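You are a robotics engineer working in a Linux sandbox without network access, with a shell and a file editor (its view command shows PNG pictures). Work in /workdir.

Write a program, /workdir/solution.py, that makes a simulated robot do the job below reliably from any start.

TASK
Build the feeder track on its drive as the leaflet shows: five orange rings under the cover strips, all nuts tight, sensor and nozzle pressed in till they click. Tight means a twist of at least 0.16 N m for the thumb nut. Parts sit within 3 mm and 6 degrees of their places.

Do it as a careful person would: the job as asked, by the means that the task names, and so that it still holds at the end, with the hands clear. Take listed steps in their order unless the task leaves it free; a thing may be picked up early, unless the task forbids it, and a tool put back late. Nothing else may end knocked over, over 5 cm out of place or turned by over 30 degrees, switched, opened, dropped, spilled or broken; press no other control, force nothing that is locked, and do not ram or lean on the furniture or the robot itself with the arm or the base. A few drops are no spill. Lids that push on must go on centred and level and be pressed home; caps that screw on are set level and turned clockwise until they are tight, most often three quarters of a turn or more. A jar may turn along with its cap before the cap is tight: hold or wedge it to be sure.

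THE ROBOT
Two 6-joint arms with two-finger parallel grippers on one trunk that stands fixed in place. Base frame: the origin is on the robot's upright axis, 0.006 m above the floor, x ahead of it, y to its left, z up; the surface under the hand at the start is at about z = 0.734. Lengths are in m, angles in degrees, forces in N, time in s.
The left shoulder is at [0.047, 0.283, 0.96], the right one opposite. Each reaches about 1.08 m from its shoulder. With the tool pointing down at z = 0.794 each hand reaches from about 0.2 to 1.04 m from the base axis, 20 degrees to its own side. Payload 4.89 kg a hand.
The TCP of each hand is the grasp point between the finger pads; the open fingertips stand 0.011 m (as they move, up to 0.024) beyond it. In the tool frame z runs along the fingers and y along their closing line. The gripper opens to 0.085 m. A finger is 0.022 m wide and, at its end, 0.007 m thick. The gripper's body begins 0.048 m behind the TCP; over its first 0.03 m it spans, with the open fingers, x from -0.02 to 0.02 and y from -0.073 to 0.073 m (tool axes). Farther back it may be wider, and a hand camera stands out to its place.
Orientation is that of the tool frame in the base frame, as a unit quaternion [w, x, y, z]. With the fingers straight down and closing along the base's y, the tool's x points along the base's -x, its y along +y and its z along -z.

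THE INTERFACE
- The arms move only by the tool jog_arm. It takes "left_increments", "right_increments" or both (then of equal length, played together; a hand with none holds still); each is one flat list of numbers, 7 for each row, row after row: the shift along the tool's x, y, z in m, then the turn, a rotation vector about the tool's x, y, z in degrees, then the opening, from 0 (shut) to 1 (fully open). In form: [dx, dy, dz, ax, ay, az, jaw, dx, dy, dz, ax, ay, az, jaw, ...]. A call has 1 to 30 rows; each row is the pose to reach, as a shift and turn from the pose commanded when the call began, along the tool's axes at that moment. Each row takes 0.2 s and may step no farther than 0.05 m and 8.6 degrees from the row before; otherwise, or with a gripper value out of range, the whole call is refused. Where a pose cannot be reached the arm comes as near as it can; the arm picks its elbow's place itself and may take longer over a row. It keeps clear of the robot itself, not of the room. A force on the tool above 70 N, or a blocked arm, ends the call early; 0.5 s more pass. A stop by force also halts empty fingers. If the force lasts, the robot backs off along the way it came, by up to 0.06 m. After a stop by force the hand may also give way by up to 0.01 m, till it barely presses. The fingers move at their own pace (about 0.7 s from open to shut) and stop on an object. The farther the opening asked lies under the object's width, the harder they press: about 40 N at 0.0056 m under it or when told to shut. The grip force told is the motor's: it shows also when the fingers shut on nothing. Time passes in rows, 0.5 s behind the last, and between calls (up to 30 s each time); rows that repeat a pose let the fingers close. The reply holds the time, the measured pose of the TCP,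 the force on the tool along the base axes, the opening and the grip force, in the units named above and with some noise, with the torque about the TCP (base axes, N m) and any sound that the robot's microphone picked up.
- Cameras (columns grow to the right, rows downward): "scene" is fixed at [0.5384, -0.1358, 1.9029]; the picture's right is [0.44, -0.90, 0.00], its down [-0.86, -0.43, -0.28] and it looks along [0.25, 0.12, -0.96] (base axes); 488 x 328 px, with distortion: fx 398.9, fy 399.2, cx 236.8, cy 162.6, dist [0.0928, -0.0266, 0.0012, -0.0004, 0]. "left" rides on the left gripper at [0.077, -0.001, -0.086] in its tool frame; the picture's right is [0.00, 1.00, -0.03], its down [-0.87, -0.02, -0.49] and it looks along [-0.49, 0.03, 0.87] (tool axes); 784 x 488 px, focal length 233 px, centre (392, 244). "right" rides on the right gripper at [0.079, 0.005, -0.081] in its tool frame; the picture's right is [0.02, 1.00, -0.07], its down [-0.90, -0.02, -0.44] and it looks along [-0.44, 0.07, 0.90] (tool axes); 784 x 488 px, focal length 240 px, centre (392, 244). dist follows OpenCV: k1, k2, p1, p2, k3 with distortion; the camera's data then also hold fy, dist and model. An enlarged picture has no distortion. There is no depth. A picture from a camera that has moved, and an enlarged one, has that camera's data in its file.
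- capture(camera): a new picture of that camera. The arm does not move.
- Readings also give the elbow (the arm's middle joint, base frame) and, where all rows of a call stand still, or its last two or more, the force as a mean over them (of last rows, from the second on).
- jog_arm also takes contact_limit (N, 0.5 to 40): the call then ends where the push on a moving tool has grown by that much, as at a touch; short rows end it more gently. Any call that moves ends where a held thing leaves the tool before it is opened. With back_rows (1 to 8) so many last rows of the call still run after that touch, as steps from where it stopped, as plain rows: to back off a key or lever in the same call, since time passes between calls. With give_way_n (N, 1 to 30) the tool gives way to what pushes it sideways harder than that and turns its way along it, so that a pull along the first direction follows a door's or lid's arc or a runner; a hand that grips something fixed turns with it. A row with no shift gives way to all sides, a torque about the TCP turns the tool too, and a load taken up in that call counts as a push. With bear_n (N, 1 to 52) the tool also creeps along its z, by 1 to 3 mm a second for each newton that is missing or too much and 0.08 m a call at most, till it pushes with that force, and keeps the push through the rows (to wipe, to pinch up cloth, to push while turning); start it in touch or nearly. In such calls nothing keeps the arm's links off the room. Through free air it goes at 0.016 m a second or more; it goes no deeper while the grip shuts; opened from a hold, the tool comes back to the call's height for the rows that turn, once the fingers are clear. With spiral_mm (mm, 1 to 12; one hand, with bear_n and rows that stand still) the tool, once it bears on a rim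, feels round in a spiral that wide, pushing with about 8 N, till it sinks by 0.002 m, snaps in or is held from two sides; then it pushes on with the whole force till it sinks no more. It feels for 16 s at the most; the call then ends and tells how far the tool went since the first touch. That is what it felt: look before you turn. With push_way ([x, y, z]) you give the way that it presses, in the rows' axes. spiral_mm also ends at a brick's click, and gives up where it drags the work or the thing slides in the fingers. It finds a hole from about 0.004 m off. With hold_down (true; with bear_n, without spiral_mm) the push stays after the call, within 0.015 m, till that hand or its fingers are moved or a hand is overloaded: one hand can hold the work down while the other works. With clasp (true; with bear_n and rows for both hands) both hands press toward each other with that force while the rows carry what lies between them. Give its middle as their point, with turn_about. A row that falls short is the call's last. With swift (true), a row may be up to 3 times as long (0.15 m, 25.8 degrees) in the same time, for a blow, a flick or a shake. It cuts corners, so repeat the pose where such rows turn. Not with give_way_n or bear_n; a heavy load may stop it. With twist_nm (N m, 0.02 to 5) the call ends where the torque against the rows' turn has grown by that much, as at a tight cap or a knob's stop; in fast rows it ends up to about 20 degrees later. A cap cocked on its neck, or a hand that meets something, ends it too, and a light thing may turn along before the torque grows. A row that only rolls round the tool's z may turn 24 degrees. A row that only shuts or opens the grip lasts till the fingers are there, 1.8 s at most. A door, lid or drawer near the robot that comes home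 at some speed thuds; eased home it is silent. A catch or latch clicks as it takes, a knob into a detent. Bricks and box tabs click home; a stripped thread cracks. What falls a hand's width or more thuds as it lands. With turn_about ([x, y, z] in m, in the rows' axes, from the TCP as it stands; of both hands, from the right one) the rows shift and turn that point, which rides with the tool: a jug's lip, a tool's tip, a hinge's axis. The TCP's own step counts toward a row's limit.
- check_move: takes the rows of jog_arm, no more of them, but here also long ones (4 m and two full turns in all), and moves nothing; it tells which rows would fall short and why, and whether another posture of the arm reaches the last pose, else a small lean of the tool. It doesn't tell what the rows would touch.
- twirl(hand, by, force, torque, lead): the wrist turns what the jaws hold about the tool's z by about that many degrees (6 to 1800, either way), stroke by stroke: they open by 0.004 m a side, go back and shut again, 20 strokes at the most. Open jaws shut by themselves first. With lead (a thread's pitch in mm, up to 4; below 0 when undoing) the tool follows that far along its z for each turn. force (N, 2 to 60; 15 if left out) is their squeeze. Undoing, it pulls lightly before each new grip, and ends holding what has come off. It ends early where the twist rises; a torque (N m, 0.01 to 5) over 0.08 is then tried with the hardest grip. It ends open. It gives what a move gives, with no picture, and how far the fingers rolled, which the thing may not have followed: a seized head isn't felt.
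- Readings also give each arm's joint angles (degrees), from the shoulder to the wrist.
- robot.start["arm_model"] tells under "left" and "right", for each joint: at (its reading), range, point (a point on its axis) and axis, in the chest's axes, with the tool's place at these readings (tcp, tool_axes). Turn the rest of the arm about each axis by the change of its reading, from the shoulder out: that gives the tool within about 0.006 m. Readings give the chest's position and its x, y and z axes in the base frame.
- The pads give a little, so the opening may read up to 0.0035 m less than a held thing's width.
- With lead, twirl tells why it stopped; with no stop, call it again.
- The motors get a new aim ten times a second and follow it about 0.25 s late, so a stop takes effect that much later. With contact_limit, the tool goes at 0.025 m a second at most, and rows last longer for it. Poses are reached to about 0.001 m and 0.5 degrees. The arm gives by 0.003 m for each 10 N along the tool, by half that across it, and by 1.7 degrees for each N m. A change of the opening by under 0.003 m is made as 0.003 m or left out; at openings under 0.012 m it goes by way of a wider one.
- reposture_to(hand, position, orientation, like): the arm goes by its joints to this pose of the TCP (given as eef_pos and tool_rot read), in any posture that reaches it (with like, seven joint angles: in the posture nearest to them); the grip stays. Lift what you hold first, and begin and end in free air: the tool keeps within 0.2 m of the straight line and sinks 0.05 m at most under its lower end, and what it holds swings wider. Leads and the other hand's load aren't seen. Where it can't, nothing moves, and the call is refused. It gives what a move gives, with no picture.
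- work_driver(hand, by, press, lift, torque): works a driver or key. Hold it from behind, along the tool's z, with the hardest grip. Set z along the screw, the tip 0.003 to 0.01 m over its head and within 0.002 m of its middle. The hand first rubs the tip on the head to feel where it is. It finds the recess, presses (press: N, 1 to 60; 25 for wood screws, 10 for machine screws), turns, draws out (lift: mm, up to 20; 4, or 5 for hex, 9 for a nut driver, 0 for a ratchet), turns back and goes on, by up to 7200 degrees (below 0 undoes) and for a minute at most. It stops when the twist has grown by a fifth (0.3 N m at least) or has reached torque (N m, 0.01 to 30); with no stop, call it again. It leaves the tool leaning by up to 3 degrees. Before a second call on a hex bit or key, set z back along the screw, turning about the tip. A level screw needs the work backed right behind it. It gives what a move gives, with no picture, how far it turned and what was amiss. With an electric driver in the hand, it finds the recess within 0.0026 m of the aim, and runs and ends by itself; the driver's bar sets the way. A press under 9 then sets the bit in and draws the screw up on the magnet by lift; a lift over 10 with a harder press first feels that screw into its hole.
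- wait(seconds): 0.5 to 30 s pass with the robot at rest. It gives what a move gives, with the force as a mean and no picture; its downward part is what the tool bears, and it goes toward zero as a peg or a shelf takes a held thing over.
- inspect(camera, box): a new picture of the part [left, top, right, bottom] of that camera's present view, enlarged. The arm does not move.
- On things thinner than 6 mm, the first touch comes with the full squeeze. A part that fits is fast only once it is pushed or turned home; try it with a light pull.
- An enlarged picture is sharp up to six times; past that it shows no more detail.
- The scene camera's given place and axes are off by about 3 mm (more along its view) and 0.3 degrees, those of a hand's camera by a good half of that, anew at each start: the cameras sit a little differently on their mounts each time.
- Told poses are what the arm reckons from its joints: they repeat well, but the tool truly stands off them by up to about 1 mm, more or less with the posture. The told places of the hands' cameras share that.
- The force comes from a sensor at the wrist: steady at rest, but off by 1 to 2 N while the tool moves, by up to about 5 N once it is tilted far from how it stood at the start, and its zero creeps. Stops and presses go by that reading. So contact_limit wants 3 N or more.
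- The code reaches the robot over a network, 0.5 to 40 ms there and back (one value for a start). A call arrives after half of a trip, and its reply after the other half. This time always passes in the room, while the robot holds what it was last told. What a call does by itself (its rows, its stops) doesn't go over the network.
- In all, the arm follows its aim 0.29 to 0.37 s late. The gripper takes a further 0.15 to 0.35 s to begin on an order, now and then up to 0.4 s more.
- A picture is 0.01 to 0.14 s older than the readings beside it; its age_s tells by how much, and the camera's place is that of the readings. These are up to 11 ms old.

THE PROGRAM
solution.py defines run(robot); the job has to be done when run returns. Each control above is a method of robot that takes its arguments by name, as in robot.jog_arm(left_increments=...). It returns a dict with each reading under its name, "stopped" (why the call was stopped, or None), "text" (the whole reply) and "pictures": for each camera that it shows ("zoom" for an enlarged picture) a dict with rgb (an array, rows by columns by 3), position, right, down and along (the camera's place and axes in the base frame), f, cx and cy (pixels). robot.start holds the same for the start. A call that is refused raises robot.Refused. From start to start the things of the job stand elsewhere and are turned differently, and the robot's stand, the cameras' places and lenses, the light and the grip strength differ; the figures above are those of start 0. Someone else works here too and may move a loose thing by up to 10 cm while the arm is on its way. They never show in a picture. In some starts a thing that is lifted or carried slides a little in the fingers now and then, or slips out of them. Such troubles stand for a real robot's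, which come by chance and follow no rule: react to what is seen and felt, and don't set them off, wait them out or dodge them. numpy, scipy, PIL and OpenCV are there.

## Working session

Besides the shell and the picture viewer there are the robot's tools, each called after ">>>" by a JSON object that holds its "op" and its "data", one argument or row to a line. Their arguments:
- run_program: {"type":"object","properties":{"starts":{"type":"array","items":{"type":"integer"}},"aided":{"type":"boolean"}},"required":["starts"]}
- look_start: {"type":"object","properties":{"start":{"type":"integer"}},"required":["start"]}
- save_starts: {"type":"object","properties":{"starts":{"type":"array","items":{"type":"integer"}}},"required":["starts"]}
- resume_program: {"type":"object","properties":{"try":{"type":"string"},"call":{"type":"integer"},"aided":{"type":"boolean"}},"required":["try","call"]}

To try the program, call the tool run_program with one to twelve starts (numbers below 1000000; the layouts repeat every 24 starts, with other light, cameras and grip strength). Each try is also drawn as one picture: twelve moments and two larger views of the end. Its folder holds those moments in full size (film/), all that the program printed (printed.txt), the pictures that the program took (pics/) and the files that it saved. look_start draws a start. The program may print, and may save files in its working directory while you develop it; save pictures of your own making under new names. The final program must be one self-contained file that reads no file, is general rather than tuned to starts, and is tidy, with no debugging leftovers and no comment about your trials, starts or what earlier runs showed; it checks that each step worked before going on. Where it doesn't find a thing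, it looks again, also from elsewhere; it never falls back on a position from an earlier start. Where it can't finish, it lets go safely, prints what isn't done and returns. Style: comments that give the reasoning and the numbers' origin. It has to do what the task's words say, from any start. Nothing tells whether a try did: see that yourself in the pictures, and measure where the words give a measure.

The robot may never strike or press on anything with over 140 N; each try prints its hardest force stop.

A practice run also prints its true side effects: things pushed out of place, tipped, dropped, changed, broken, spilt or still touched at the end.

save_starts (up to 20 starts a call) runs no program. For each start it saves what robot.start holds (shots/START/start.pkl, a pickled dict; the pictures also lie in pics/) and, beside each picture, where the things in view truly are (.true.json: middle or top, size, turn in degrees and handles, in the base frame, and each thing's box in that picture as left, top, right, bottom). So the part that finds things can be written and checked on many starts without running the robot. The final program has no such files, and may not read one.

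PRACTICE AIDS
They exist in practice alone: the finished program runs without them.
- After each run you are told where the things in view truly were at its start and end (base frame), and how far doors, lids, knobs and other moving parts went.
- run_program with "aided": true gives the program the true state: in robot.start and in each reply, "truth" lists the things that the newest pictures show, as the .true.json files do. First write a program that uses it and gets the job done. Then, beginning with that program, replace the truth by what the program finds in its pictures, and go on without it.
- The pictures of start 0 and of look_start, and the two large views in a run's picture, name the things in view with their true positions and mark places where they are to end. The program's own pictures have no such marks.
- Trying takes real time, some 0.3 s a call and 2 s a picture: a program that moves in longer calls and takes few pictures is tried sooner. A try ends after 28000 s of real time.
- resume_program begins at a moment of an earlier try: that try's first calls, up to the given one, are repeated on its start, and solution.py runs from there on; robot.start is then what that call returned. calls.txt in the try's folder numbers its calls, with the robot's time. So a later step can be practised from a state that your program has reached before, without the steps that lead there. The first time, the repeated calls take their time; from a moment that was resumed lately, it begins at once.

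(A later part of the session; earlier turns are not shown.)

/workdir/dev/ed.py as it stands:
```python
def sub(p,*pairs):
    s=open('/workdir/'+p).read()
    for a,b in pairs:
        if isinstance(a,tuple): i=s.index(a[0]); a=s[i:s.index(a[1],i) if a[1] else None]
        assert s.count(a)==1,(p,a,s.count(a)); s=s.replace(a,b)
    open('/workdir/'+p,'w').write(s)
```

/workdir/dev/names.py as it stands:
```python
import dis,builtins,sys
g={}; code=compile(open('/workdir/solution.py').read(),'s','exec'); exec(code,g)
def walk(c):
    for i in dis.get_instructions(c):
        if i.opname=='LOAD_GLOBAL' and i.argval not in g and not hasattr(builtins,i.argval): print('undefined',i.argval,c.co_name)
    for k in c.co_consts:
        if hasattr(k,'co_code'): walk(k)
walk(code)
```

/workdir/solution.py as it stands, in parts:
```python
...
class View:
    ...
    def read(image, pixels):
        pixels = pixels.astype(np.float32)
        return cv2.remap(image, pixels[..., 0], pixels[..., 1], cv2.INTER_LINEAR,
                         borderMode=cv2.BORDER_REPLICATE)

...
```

>>> {"op": "run_program", "data": {
  "starts": [120,121,122,125,132,140,141,142]
}}

```text
start 120: the program ran to its end; ended at 1836 s after 875 calls; force stops 0; side effects: none; picture: runs/049_start120/film.png
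truly, at the start (base frame, m): track bed middle [0.96, 0.258, 0.752], turned -88.0 degrees; guide rail middle [0.886, 0.256, 0.753], turned -88.0 degrees; cover strip middle [0.789, 0.252, 0.757], turned -88.0 degrees; guide rail middle [0.838, 0.254, 0.753], turned -88.0 degrees; cover strip middle [0.649, 0.276, 0.742], turned -113.0 degrees; stop block middle [0.771, -0.056, 0.747], turned 13.0 degrees; air block middle [0.925, -0.053, 0.747], turned 100.0 degrees; trial ring middle [0.837, -0.163, 0.752], turned -94.0 degrees; trial ring middle [0.834, -0.212, 0.752], turned -94.0 degrees; trial ring middle [0.831, -0.262, 0.752], turned -94.0 degrees; trial ring middle [0.828, -0.312, 0.752], turned -94.0 degrees; trial ring middle [0.825, -0.362, 0.752], turned -94.0 degrees; queue sensor middle [0.79, -0.458, 0.741], turned -179.0 degrees; blast nozzle middle [0.628, -0.247, 0.741], turned -134.0 degrees; thumb nut middle [0.685, 0.121, 0.741], turned -43.0 degrees; thumb nut middle [0.63, -0.17, 0.741], turned 157.0 degrees
truly, at the end (base frame, m): track bed middle [0.831, 0.022, 0.81], turned 89.0 degrees; guide rail middle [0.809, 0.023, 0.817], turned 89.0 degrees; cover strip middle [0.851, 0.022, 0.83], turned 89.0 degrees; guide rail middle [0.853, 0.022, 0.817], turned 89.0 degrees; cover strip middle [0.812, 0.022, 0.83], turned -91.0 degrees; stop block middle [0.831, -0.065, 0.82], turned -91.0 degrees; air block middle [0.832, 0.109, 0.82], turned 89.0 degrees; trial ring middle [0.83, -0.04, 0.817], turned -89.0 degrees; trial ring middle [0.831, -0.01, 0.817], turned -171.0 degrees; trial ring middle [0.831, 0.021, 0.817], turned -90.0 degrees; trial ring middle [0.832, 0.052, 0.817], turned -91.0 degrees; trial ring middle [0.832, 0.084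, 0.817], turned 160.0 degrees; queue sensor middle [0.831, -0.065, 0.841], turned 29.0 degrees; blast nozzle middle [0.832, 0.109, 0.839], turned 60.0 degrees; thumb nut middle [0.853, 0.069, 0.832], turned 25.0 degrees; thumb nut middle [0.81, 0.069, 0.832], turned -53.0 degrees
thumb nut 1: the part was not where it had been
thumb nut 2: a part slipped out of the fingers
The feeder track is built.

start 121: the program ran to its end; ended at 1679 s after 805 calls; force stops 0; side effects: none; picture: runs/049_start121/film.png
truly, at the start (base frame, m): track bed middle [0.888, 0.224, 0.753], turned -106.0 degrees; guide rail middle [0.815, 0.231, 0.754], turned -103.0 degrees; cover strip middle [0.68, 0.066, 0.743], turned -163.0 degrees; guide rail middle [0.744, 0.223, 0.754], turned -77.0 degrees; cover strip middle [0.6, 0.273, 0.745], turned -120.0 degrees; stop block middle [0.709, -0.266, 0.749], turned 140.0 degrees; air block middle [0.821, -0.383, 0.749], turned 35.0 degrees; trial ring middle [0.785, -0.245, 0.752], turned 88.0 degrees; trial ring middle [0.784, -0.293, 0.752], turned 71.0 degrees; trial ring middle [0.777, -0.344, 0.752], turned -92.0 degrees; trial ring middle [0.771, -0.39, 0.752], turned 78.0 degrees; trial ring middle [0.766, -0.436, 0.752], turned -78.0 degrees; queue sensor middle [0.946, -0.061, 0.742], turned -48.0 degrees; blast nozzle middle [0.67, -0.211, 0.742], turned 96.0 degrees; thumb nut middle [0.916, -0.153, 0.742], turned -147.0 degrees; thumb nut middle [0.966, -0.335, 0.742], turned 32.0 degrees
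truly, at the end (base frame, m): track bed middle [0.807, -0.037, 0.814], turned -94.0 degrees; guide rail middle [0.83, -0.038, 0.822], turned 86.0 degrees; cover strip middle [0.828, -0.038, 0.835], turned 87.0 degrees; guide rail middle [0.785, -0.036, 0.822], turned 87.0 degrees; cover strip middle [0.787, -0.036, 0.835], turned -93.0 degrees; stop block middle [0.802, -0.128, 0.824], turned 87.0 degrees; air block middle [0.813, 0.054, 0.824], turned 87.0 degrees; trial ring middle [0.803, -0.102, 0.821], turned 87.0 degrees; trial ring middle [0.806, -0.069, 0.821], turned 68.0 degrees; trial ring middle [0.808, -0.036, 0.821], turned -93.0 degrees; trial ring middle [0.809, -0.005, 0.821], turned 75.0 degrees; trial ring middle [0.811, 0.027, 0.821], turned -83.0 degrees; queue sensor middle [0.802, -0.128, 0.846], turned 37.0 degrees; blast nozzle middle [0.813, 0.054, 0.844], turned 46.0 degrees; thumb nut middle [0.827, -0.086, 0.837], turned 130.0 degrees; thumb nut middle [0.782, -0.084, 0.837], turned -50.0 degrees
The feeder track is built.

start 122: the program ran to its end; ended at 1732 s after 831 calls; force stops 0; side effects: none; picture: runs/049_start122/film.png
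truly, at the start (base frame, m): track bed middle [0.814, 0.281, 0.75], turned 95.0 degrees; guide rail middle [0.751, 0.3, 0.75], turned 91.0 degrees; cover strip middle [0.621, 0.361, 0.751], turned 124.0 degrees; guide rail middle [0.709, 0.315, 0.75], turned 95.0 degrees; cover strip middle [0.655, 0.037, 0.741], turned 103.0 degrees; stop block middle [0.756, -0.168, 0.747], turned -75.0 degrees; air block middle [1.015, -0.341, 0.747], turned -143.0 degrees; trial ring middle [0.793, -0.252, 0.749], turned -75.0 degrees; trial ring middle [0.806, -0.299, 0.749], turned 105.0 degrees; trial ring middle [0.818, -0.345, 0.749], turned 105.0 degrees; trial ring middle [0.839, -0.388, 0.749], turned 118.0 degrees; trial ring middle [0.844, -0.438, 0.749], turned 105.0 degrees; queue sensor middle [0.761, -0.466, 0.74], turned 176.0 degrees; blast nozzle middle [0.899, -0.4, 0.74], turned 164.0 degrees; thumb nut middle [0.981, -0.094, 0.74], turned -158.0 degrees; thumb nut middle [0.71, -0.457, 0.74], turned -52.0 degrees
truly, at the end (base frame, m): track bed middle [0.836, -0.016, 0.819], turned 95.0 degrees; guide rail middle [0.861, -0.013, 0.828], turned -85.0 degrees; cover strip middle [0.814, -0.018, 0.842], turned -85.0 degrees; guide rail middle [0.811, -0.018, 0.828], turned -85.0 degrees; cover strip middle [0.858, -0.014, 0.842], turned 95.0 degrees; stop block middle [0.844, -0.116, 0.83], turned -85.0 degrees; air block middle [0.828, 0.084, 0.83], turned -85.0 degrees; trial ring middle [0.842, -0.087, 0.827], turned -70.0 degrees; trial ring middle [0.839, -0.051, 0.827], turned 111.0 degrees; trial ring middle [0.836, -0.015, 0.827], turned 104.0 degrees; trial ring middle [0.833, 0.019, 0.827], turned 125.0 degrees; trial ring middle [0.83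, 0.054, 0.827], turned 109.0 degrees; queue sensor middle [0.844, -0.116, 0.855], turned -155.0 degrees; blast nozzle middle [0.828, 0.084, 0.852], turned 155.0 degrees; thumb nut middle [0.865, -0.067, 0.845], turned -40.0 degrees; thumb nut middle [0.807, 0.036, 0.845], turned -81.0 degrees
stop block: a part slipped out of the fingers
The feeder track is built.

start 125: the program ran to its end; ended at 1769 s after 843 calls; force stops 0; side effects: none; picture: runs/049_start125/film.png
truly, at the start (base frame, m): track bed middle [0.874, 0.381, 0.766], turned 107.0 degrees; guide rail middle [0.808, 0.374, 0.767], turned -69.0 degrees; cover strip middle [0.702, 0.355, 0.771], turned -69.0 degrees; guide rail middle [0.757, 0.362, 0.767], turned 98.0 degrees; cover strip middle [0.662, 0.277, 0.769], turned -33.0 degrees; stop block middle [0.693, -0.039, 0.762], turned 171.0 degrees; air block middle [0.858, -0.152, 0.762], turned -19.0 degrees; trial ring middle [0.785, -0.175, 0.765], turned -78.0 degrees; trial ring middle [0.773, -0.227, 0.765], turned -70.0 degrees; trial ring middle [0.771, -0.278, 0.765], turned -95.0 degrees; trial ring middle [0.772, -0.331, 0.765], turned 103.0 degrees; trial ring middle [0.772, -0.383, 0.765], turned 111.0 degrees; queue sensor middle [0.988, -0.061, 0.756], turned 57.0 degrees; blast nozzle middle [0.696, -0.202, 0.756], turned 3.0 degrees; thumb nut middle [0.842, -0.318, 0.756], turned 50.0 degrees; thumb nut middle [0.977, -0.271, 0.756], turned -94.0 degrees
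truly, at the end (base frame, m): track bed middle [0.823, 0.046, 0.825], turned -91.0 degrees; guide rail middle [0.801, 0.046, 0.833], turned 89.0 degrees; cover strip middle [0.804, 0.047, 0.846], turned -91.0 degrees; guide rail middle [0.845, 0.045, 0.833], turned -91.0 degrees; cover strip middle [0.843, 0.045, 0.846], turned 89.0 degrees; stop block middle [0.821, -0.042, 0.835], turned -91.0 degrees; air block middle [0.825, 0.134, 0.835], turned -91.0 degrees; trial ring middle [0.822, -0.016, 0.832], turned -81.0 degrees; trial ring middle [0.823, 0.015, 0.832], turned -71.0 degrees; trial ring middle [0.824, 0.046, 0.832], turned -92.0 degrees; trial ring middle [0.823, 0.076, 0.832], turned -81.0 degrees; trial ring middle [0.824, 0.107, 0.832], turned -19.0 degrees; queue sensor middle [0.821, -0.042, 0.857], turned -151.0 degrees; blast nozzle middle [0.825, 0.134, 0.855], turned 69.0 degrees; thumb nut middle [0.803, 0.093, 0.848], turned 66.0 degrees; thumb nut middle [0.846, 0.092, 0.848], turned 6.0 degrees
sensor: a part slipped out of the fingers
The feeder track is built.

start 132: the program ran to its end; ended at 1900 s after 919 calls; force stops 0; side effects: none; picture: runs/049_start132/film.png
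truly, at the start (base frame, m): track bed middle [0.934, 0.032, 0.763], turned 71.0 degrees; guide rail middle [0.857, 0.065, 0.764], turned 86.0 degrees; cover strip middle [0.616, -0.174, 0.755], turned 80.0 degrees; guide rail middle [0.815, 0.073, 0.764], turned 81.0 degrees; cover strip middle [0.701, -0.215, 0.755], turned -143.0 degrees; stop block middle [0.855, -0.677, 0.761], turned -45.0 degrees; air block middle [0.954, -0.315, 0.761], turned 40.0 degrees; trial ring middle [0.752, -0.395, 0.764], turned -138.0 degrees; trial ring middle [0.738, -0.437, 0.764], turned 83.0 degrees; trial ring middle [0.732, -0.488, 0.764], turned 128.0 degrees; trial ring middle [0.733, -0.548, 0.764], turned -57.0 degrees; trial ring middle [0.726, -0.609, 0.764], turned -164.0 degrees; queue sensor middle [0.718, -0.719, 0.754], turned 72.0 degrees; blast nozzle middle [0.814, -0.42, 0.754], turned 163.0 degrees; thumb nut middle [0.587, -0.476, 0.754], turned 81.0 degrees; thumb nut middle [0.683, -0.418, 0.754], turned -136.0 degrees
truly, at the end (base frame, m): track bed middle [0.831, -0.216, 0.828], turned -98.0 degrees; guide rail middle [0.854, -0.22, 0.836], turned -98.0 degrees; cover strip middle [0.811, -0.214, 0.85], turned -98.0 degrees; guide rail middle [0.808, -0.213, 0.836], turned 82.0 degrees; cover strip middle [0.852, -0.22, 0.85], turned 82.0 degrees; stop block middle [0.819, -0.31, 0.839], turned 82.0 degrees; air block middle [0.844, -0.123, 0.839], turned 82.0 degrees; trial ring middle [0.822, -0.284, 0.835], turned -153.0 degrees; trial ring middle [0.827, -0.25, 0.835], turned 60.0 degrees; trial ring middle [0.831, -0.218, 0.835], turned 95.0 degrees; trial ring middle [0.835, -0.184, 0.835], turned -61.0 degrees; trial ring middle [0.84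, -0.152, 0.835], turned -169.0 degrees; queue sensor middle [0.819, -0.31, 0.862], turned 22.0 degrees; blast nozzle middle [0.844, -0.123, 0.86], turned 2.0 degrees; thumb nut middle [0.801, -0.263, 0.852], turned -153.0 degrees; thumb nut middle [0.861, -0.17, 0.852], turned 162.0 degrees
thumb nut 1: the part was not where it had been
thumb nut 2: the part was not where it had been
sensor: the part was not where it had been
The feeder track is built.

start 140: the program ran to its end; ended at 1742 s after 858 calls; force stops 0; side effects: none; picture: runs/049_start140/film.png
truly, at the start (base frame, m): track bed middle [0.882, 0.242, 0.763], turned 105.0 degrees; guide rail middle [0.801, 0.231, 0.764], turned 109.0 degrees; cover strip middle [0.652, -0.005, 0.754], turned 157.0 degrees; guide rail middle [0.763, 0.233, 0.764], turned 109.0 degrees; cover strip middle [0.814, 0.074, 0.754], turned 1.0 degrees; stop block middle [0.929, -0.069, 0.761], turned -67.0 degrees; air block middle [0.817, -0.558, 0.761], turned 15.0 degrees; trial ring middle [0.781, -0.332, 0.763], turned 103.0 degrees; trial ring middle [0.743, -0.363, 0.763], turned 7.0 degrees; trial ring middle [0.714, -0.401, 0.763], turned -63.0 degrees; trial ring middle [0.676, -0.443, 0.763], turned 115.0 degrees; trial ring middle [0.639, -0.479, 0.763], turned -148.0 degrees; queue sensor middle [0.842, -0.362, 0.753], turned 145.0 degrees; blast nozzle middle [0.934, -0.18, 0.753], turned -143.0 degrees; thumb nut middle [0.649, -0.153, 0.754], turned 63.0 degrees; thumb nut middle [0.713, -0.171, 0.754], turned -74.0 degrees
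truly, at the end (base frame, m): track bed middle [0.812, -0.077, 0.83], turned 91.0 degrees; guide rail middle [0.836, -0.077, 0.839], turned 91.0 degrees; cover strip middle [0.791, -0.078, 0.853], turned -89.0 degrees; guide rail middle [0.788, -0.078, 0.839], turned -89.0 degrees; cover strip middle [0.834, -0.077, 0.853], turned 91.0 degrees; stop block middle [0.814, -0.174, 0.841], turned 91.0 degrees; air block middle [0.81, 0.02, 0.841], turned 91.0 degrees; trial ring middle [0.813, -0.147, 0.838], turned -49.0 degrees; trial ring middle [0.812, -0.112, 0.838], turned 10.0 degrees; trial ring middle [0.812, -0.079, 0.838], turned -59.0 degrees; trial ring middle [0.811, -0.044, 0.838], turned 118.0 degrees; trial ring middle [0.811, -0.01, 0.838], turned -146.0 degrees; queue sensor middle [0.814, -0.174, 0.865], turned 41.0 degrees; blast nozzle middle [0.81, 0.02, 0.863], turned -9.0 degrees; thumb nut middle [0.835, -0.025, 0.855], turned -170.0 degrees; thumb nut middle [0.787, -0.026, 0.855], turned -179.0 degrees
thumb nut 1: the part has been moved
thumb nut 4: the part was not where it had been
The feeder track is built.

start 141: the program ran to its end; ended at 1695 s after 801 calls; force stops 0; side effects: none; picture: runs/049_start141/film.png
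truly, at the start (base frame, m): track bed middle [0.903, 0.279, 0.757], turned 104.0 degrees; guide rail middle [0.816, 0.27, 0.758], turned 88.0 degrees; cover strip middle [0.741, 0.079, 0.752], turned -48.0 degrees; guide rail middle [0.754, 0.304, 0.758], turned 89.0 degrees; cover strip middle [0.649, 0.343, 0.754], turned 177.0 degrees; stop block middle [0.966, -0.103, 0.754], turned -52.0 degrees; air block middle [0.767, -0.259, 0.754], turned 108.0 degrees; trial ring middle [0.833, -0.251, 0.756], turned 92.0 degrees; trial ring middle [0.852, -0.294, 0.756], turned 170.0 degrees; trial ring middle [0.85, -0.342, 0.756], turned -157.0 degrees; trial ring middle [0.854, -0.402, 0.756], turned 101.0 degrees; trial ring middle [0.861, -0.448, 0.756], turned -119.0 degrees; queue sensor middle [0.756, -0.182, 0.747], turned 45.0 degrees; blast nozzle middle [0.753, -0.308, 0.747], turned -110.0 degrees; thumb nut middle [0.942, -0.486, 0.747], turned 58.0 degrees; thumb nut middle [1.047, -0.409, 0.747], turned -26.0 degrees
truly, at the end (base frame, m): track bed middle [0.842, -0.004, 0.823], turned 94.0 degrees; guide rail middle [0.867, -0.002, 0.832], turned 94.0 degrees; cover strip middle [0.864, -0.002, 0.846], turned 94.0 degrees; guide rail middle [0.819, -0.006, 0.832], turned -86.0 degrees; cover strip middle [0.821, -0.005, 0.846], turned -86.0 degrees; stop block middle [0.849, -0.1, 0.835], turned -86.0 degrees; air block middle [0.836, 0.092, 0.835], turned 94.0 degrees; trial ring middle [0.847, -0.072, 0.831], turned 93.0 degrees; trial ring middle [0.845, -0.039, 0.831], turned 170.0 degrees; trial ring middle [0.842, -0.004, 0.831], turned -158.0 degrees; trial ring middle [0.84, 0.03, 0.831], turned 102.0 degrees; trial ring middle [0.838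, 0.065, 0.831], turned 158.0 degrees; queue sensor middle [0.849, -0.1, 0.858], turned 34.0 degrees; blast nozzle middle [0.836, 0.092, 0.856], turned 64.0 degrees; thumb nut middle [0.816, 0.046, 0.848], turned -125.0 degrees; thumb nut middle [0.823, -0.057, 0.848], turned 151.0 degrees
The feeder track is built.

start 142: the program ran to its end; ended at 1648 s after 815 calls; force stops 0; side effects: none; picture: runs/049_start142/film.png
truly, at the start (base frame, m): track bed middle [0.925, 0.183, 0.749], turned 90.0 degrees; guide rail middle [0.842, 0.186, 0.749], turned 99.0 degrees; cover strip middle [0.651, 0.212, 0.739], turned -70.0 degrees; guide rail middle [0.799, 0.21, 0.749], turned -73.0 degrees; cover strip middle [0.725, -0.031, 0.739], turned -111.0 degrees; stop block middle [0.785, -0.266, 0.745], turned 96.0 degrees; air block middle [0.932, -0.183, 0.745], turned 167.0 degrees; trial ring middle [0.793, -0.306, 0.749], turned 87.0 degrees; trial ring middle [0.794, -0.361, 0.749], turned 75.0 degrees; trial ring middle [0.798, -0.409, 0.749], turned -102.0 degrees; trial ring middle [0.803, -0.452, 0.749], turned 75.0 degrees; trial ring middle [0.808, -0.504, 0.749], turned 91.0 degrees; queue sensor middle [0.682, -0.527, 0.738], turned -100.0 degrees; blast nozzle middle [0.686, -0.49, 0.738], turned -85.0 degrees; thumb nut middle [0.69, -0.272, 0.739], turned -2.0 degrees; thumb nut middle [0.681, -0.438, 0.739], turned 165.0 degrees
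truly, at the end (base frame, m): track bed middle [0.829, -0.108, 0.807], turned 86.0 degrees; guide rail middle [0.851, -0.109, 0.815], turned 86.0 degrees; cover strip middle [0.81, -0.106, 0.827], turned -94.0 degrees; guide rail middle [0.808, -0.106, 0.815], turned 86.0 degrees; cover strip middle [0.849, -0.109, 0.827], turned 86.0 degrees; stop block middle [0.824, -0.195, 0.817], turned -94.0 degrees; air block middle [0.835, -0.021, 0.817], turned -94.0 degrees; trial ring middle [0.825, -0.169, 0.814], turned 86.0 degrees; trial ring middle [0.827, -0.138, 0.814], turned -93.0 degrees; trial ring middle [0.83, -0.108, 0.814], turned -104.0 degrees; trial ring middle [0.831, -0.077, 0.814], turned 73.0 degrees; trial ring middle [0.833, -0.047, 0.814], turned 15.0 degrees; queue sensor middle [0.824, -0.195, 0.838], turned -4.0 degrees; blast nozzle middle [0.835, -0.021, 0.836], turned -164.0 degrees; thumb nut middle [0.854, -0.063, 0.829], turned 53.0 degrees; thumb nut middle [0.805, -0.153, 0.829], turned -132.0 degrees
thumb nut 4: the part was not where it had been
The feeder track is built.
```

```bash
cd /workdir && cat build.sh && ls -la . src dev && ./build.sh final && wc solution.py && grep -n "log(\|dev_\|#DEV\|pickle\|open(" solution.py | head; awk 'length>120' solution.py | wc -l
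```

```text
#!/bin/bash
# ./build.sh [extra dev file] : development build;  ./build.sh final : tidy build
cd /workdir
if [ "$1" = final ]; then cat src/*.py | grep -v '#DEV' > solution.py; else cat src/*.py dev/devhooks.py "$@" > solution.py; fi
python3 -c "exec(compile(open('solution.py').read(),'solution.py','exec'))" && wc -l solution.py
python3 dev/names.py
.:
total 180
drwxr-xr-x   9 agent agent   4096 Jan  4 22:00 .
drwxr-xr-x  22 root  root    4096 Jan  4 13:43 ..
-rwxr-xr-x   1 agent agent    352 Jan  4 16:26 build.sh
drwxr-xr-x   2 agent agent   4096 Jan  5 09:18 data
drwxr-xr-x   2 agent agent   4096 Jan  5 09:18 dev
drwxr-xr-x   2 agent agent   4096 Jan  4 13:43 pics
drwxr-xr-x 160 agent agent   4096 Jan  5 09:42 runs
drwxr-xr-x  34 agent agent   4096 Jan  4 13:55 shots
-rw-r--r--   1 agent agent 140359 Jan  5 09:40 solution.py
drwxr-xr-x   2 agent agent   4096 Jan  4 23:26 src
drwxr-xr-x   3 agent agent   4096 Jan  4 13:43 start0

dev:
total 184
drwxr-xr-x 2 agent agent 4096 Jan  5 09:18 .
drwxr-xr-x 9 agent agent 4096 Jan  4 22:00 ..
-rw-r--r-- 1 agent agent 1281 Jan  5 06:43 armroom.py
-rw-r--r-- 1 agent agent 1906 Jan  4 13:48 base0.py
-rw-r--r-- 1 agent agent 1792 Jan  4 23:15 behind.py
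-rw-r--r-- 1 agent agent 1903 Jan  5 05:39 calib.py
-rw-r--r-- 1 agent agent 1499 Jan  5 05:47 calib2.py
-rw-r--r-- 1 agent agent  635 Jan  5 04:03 checks.py
-rw-r--r-- 1 agent agent 2643 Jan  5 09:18 cover.py
-rw-r--r-- 1 agent agent 2002 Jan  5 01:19 det.py
-rw-r--r-- 1 agent agent 5858 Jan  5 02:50 devhooks.py
-rw-r--r-- 1 agent agent 4339 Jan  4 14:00 dims.py
-rw-r--r-- 1 agent agent  852 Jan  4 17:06 draw.py
-rw-r--r-- 1 agent agent 2904 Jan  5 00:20 drops.py
-rw-r--r-- 1 agent agent 1097 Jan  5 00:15 early.py
-rw-r--r-- 1 agent agent  265 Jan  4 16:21 ed.py
-rw-r--r-- 1 agent agent 3167 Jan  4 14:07 fingers.py
-rw-r--r-- 1 agent agent  158 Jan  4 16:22 guard.py
-rw-r--r-- 1 agent agent 1168 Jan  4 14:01 hand0.py
-rw-r--r-- 1 agent agent 1492 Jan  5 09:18 landings.py
-rwxr-xr-x 1 agent agent  187 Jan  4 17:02 lg
-rw-r--r-- 1 agent agent 3722 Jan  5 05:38 lib.py
-rw-r--r-- 1 agent agent  851 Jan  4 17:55 mem.py
-rw-r--r-- 1 agent agent  806 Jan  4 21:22 misfits.py
-rwxr-xr-x 1 agent agent  245 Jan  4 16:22 mk.sh
-rw-r--r-- 1 agent agent  638 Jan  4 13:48 mont.py
-rw-r--r-- 1 agent agent  975 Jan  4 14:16 mounts.py
-rw-r--r-- 1 agent agent  365 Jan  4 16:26 names.py
-rw-r--r-- 1 agent agent  751 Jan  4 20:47 nuts.py
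-rw-r--r-- 1 agent agent  691 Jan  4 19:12 pecks.py
-rw-r--r-- 1 agent agent 2296 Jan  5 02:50 plans.py
-rwxr-xr-x 1 agent agent  553 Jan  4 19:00 rp
-rw-r--r-- 1 agent agent  407 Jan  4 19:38 t_aim.py
-rw-r--r-- 1 agent agent  952 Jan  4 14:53 t_dead.py
-rw-r--r-- 1 agent agent  411 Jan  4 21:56 t_ease.py
-rw-r--r-- 1 agent agent  529 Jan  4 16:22 t_leaf.py
-rw-r--r-- 1 agent agent 1568 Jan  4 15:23 t_nut.py
-rw-r--r-- 1 agent agent 1662 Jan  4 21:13 t_nut2.py
-rw-r--r-- 1 agent agent  914 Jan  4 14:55 t_peck.py
-rw-r--r-- 1 agent agent  590 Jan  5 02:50 t_res.py
-rw-r--r-- 1 agent agent  235 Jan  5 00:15 t_run.py
-rw-r--r-- 1 agent agent 1480 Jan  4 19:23 t_spiral.py
-rw-r--r-- 1 agent agent  255 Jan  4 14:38 t_survey.py
-rw-r--r-- 1 agent agent 2038 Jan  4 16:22 why.py

src:
total 160
drwxr-xr-x 2 agent agent  4096 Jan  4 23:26 .
drwxr-xr-x 9 agent agent  4096 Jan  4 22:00 ..
-rw-r--r-- 1 agent agent  2895 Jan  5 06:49 10_geometry.py
-rw-r--r-- 1 agent agent  5632 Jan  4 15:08 20_shapes.py
-rw-r--r-- 1 agent agent  5723 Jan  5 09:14 25_parts.py
-rw-r--r-- 1 agent agent 15392 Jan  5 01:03 30_vision.py
-rw-r--r-- 1 agent agent  2125 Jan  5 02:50 35_relief.py
-rw-r--r-- 1 agent agent 13486 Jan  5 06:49 40_arm.py
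-rw-r--r-- 1 agent agent 18203 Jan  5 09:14 50_survey.py
-rw-r--r-- 1 agent agent 16134 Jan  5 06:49 60_scene.py
-rw-r--r-- 1 agent agent 14067 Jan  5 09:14 70_grips.py
-rw-r--r-- 1 agent agent 18164 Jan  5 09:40 80_handler.py
-rw-r--r-- 1 agent agent 22287 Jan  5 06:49 85_builder.py
2432 solution.py
  2432  16260 130207 solution.py
1
```

```bash
cd /workdir && awk 'length>120 {print FILENAME": "FNR": "length": "$0}' solution.py; python3 dev/names.py; sed -n 1,60p solution.py; grep -n -i "start [0-9]\|trial\|run [0-9]\|earlier run\|tried\|practice" solution.py | head -20
```

```text
solution.py: 1760: 122:         ends = np.r_[np.zeros(len(seats)), np.where(falls, toll + 10 + falls + falls ** 2 / 8, np.inf)]    # it may bounce
"""Builds the feeder track on its drive, in the order of the leaflet.

The hand cameras first survey the table: the drive, the racks and every part are found by fitting
the edges of their shapes to the pictures. Each step then runs in a loop: look at the part closely,
do what comes next for it (free it, grip it anew, mount it, tighten it or press it in), and look
again, until it is seen in its place. So a part that slips, drops or has been moved is simply found
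and taken again. After each step, the earlier parts that still lie open are checked once more.
"""

import collections
import copy
import functools
import itertools

import cv2
import numpy as np
from scipy import ndimage
from scipy.spatial.transform import Rotation

MM = 0.001
X, Y, Z = np.eye(3)


# ----------------------------------------------------------------------------------------------
# Poses: 4 x 4 matrices; lengths in m, angles in degrees
# ----------------------------------------------------------------------------------------------

def pose(rotation=np.eye(3), place=(0, 0, 0)):
    T = np.eye(4)
    T[:3, :3], T[:3, 3] = rotation, place
    return T


def shift(*place):
    return pose(place=np.ravel(place))


def turn(axis, degrees):
    x, y, z = axis
    K = np.array([[0, -z, y], [z, 0, -x], [-y, x, 0]])
    a = np.radians(degrees)
    return pose(np.eye(3) + np.sin(a) * K + (1 - np.cos(a)) * K @ K)


def inverse(T):
    return pose(T[:3, :3].T, -T[:3, :3].T @ T[:3, 3])


def apply(T, points):
    return np.asarray(points) @ T[:3, :3].T + T[:3, 3]


def unit(v):
    return v / np.maximum(np.linalg.norm(v, axis=-1, keepdims=True), 1e-12)


def dot(a, b):
    return (a * b).sum(-1)


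576:    trials = np.mgrid[-6:6.1:0.5, -6:7.1:0.5, -11:11.1:1].reshape(3, -1).T
577:    local = apply(inverse(told), points) - trials[:, None] * MM
585:    x = settle_edges(edges_of, views, np.r_[trials[np.argmax(merit)], 0, 0, 0],
950:# lie is tried against the pictures' edges, and the best is fitted.
1116:    chart, tried = Chart(views), []
1125:                tried.append((edge_score(drive.shape, drive.T, near, 1), drive))
1126:    return max(tried, key=lambda pair: pair[0])
```

```bash
cd /workdir && grep -n "it may bounce" -B6 -A6 src/70_grips.py
```

```text
219-            return direct, True
220-
221-        stops, falls = self.scene.stopovers(self.part)
222-        if not stops:
223-            return direct, True
224-        goals, giving = seats + stops, np.dstack([seating, self.costs(stops)])
225:        ends = np.r_[np.zeros(len(seats)), np.where(falls, toll + 10 + falls + falls ** 2 / 8, np.inf)]    # it may bounce
226-        for _ in range(40):
227-            # From the seat backward: what it costs to go on from each stopover, by up to two more.
228-            onward, struck = ends, np.isinf(giving).sum()
229-            for _ in range(3):
230-                from_hold = self.own + (giving + onward).min(2)
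231-                onward = np.where(np.isinf(ends), toll + (giving + from_hold[..., None]).min((0, 1)), ends)
```

```bash
cd /workdir && python3 - <<'E'
exec(open('/workdir/dev/ed.py').read())
sub('src/70_grips.py',("""        ends = np.r_[np.zeros(len(seats)), np.where(falls, toll + 10 + falls + falls ** 2 / 8, np.inf)]    # it may bounce
""","""        # A part that is let fall may bounce: the plan ends there, at a price that grows with the fall.
        ends = np.r_[np.zeros(len(seats)), np.where(falls, toll + 10 + falls + falls ** 2 / 8, np.inf)]
"""))
E
./build.sh final; awk 'length>120' solution.py | wc -l; tail -60 solution.py; md5sum solution.py
```

```text
2433 solution.py
0
        if step.kind == "ring":
            self.loose[-1].T = self.drive.T @ place
        return "mounted"

    def build(self, step):
        """Works on a step until its part is seen in its place."""
        place = shift(self.scale * MM * np.array(step.place)) @ turn(Z, step.yaw)
        self.persist(step.name, lambda told: self.advance(step, place, told))
        self.built.append(Thing(step.kind, self.scale, place))
        self.built[-1].step = step

    def doubtful_parts(self):
        """Of the parts of earlier steps that lie uncovered, those that a look does not show in their places."""
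        bare = [part for part in self.built[:-1] if not any(
            other.kind == COVERED_BY.get(part.kind) and other.T[1, 3] * part.T[1, 3] >= 0 for other in self.built)]
        if not bare:
            return []
        try:
            views = self.views_of(Thing("whole track", self.scale, self.drive.T), 0)
        except (Trouble, self.robot.Refused):
            return bare
        track, doubtful = self.track_pose(views), []
        self.drive.T = between(self.drive.T, track, 0.25)     # over many looks, their errors even out
        for part in bare:
            seat, others = track @ part.T, [other.at(track @ other.T) for other in self.built if other is not part]
            found = fit(part.shape, seat, views, CLOSE_REACHES, (2, 2, 2, 3, 3, 3), blockers=others)
            score = edge_score(part.shape, found, views, 0.5, others) / KINDS[part.kind].likeness
            aside, above, degrees = misfit(part.at(found), seat)
            if score < CERTAIN or np.hypot(aside, above) > 1.5 * MM or degrees > 3:
                doubtful.append(part)
        return doubtful

    def check_track(self):
        """Goes back to the steps whose parts may have been shifted since, before they get covered."""
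        for part in self.doubtful_parts():
            self.built.remove(part)
            part.T, part.is_fast = self.drive.T @ part.T, part.kind not in COVERED_BY
            self.loose.append(part)
            self.build(part.step)


def run(robot):
    job = Builder(robot)
    try:
        job.survey()
        job.measure_drive()
        job.make_room()
        for step in STEPS:
            job.build(step)
            job.check_track()
        print("The feeder track is built.")
    except (Trouble, robot.Refused) as trouble:
        done = [part.step for part in job.built]
        print(f"Given up, as {trouble}. Not done:", ", ".join(step.name for step in STEPS if step not in done))
        job.empty_hands()
    for hand in job.hands:
        try:
            job.park(hand)
        except (Trouble, robot.Refused) as trouble:
            print("Not parked:", trouble)
7dcba1c6d775cb04f293026c921553bf  solution.py
```

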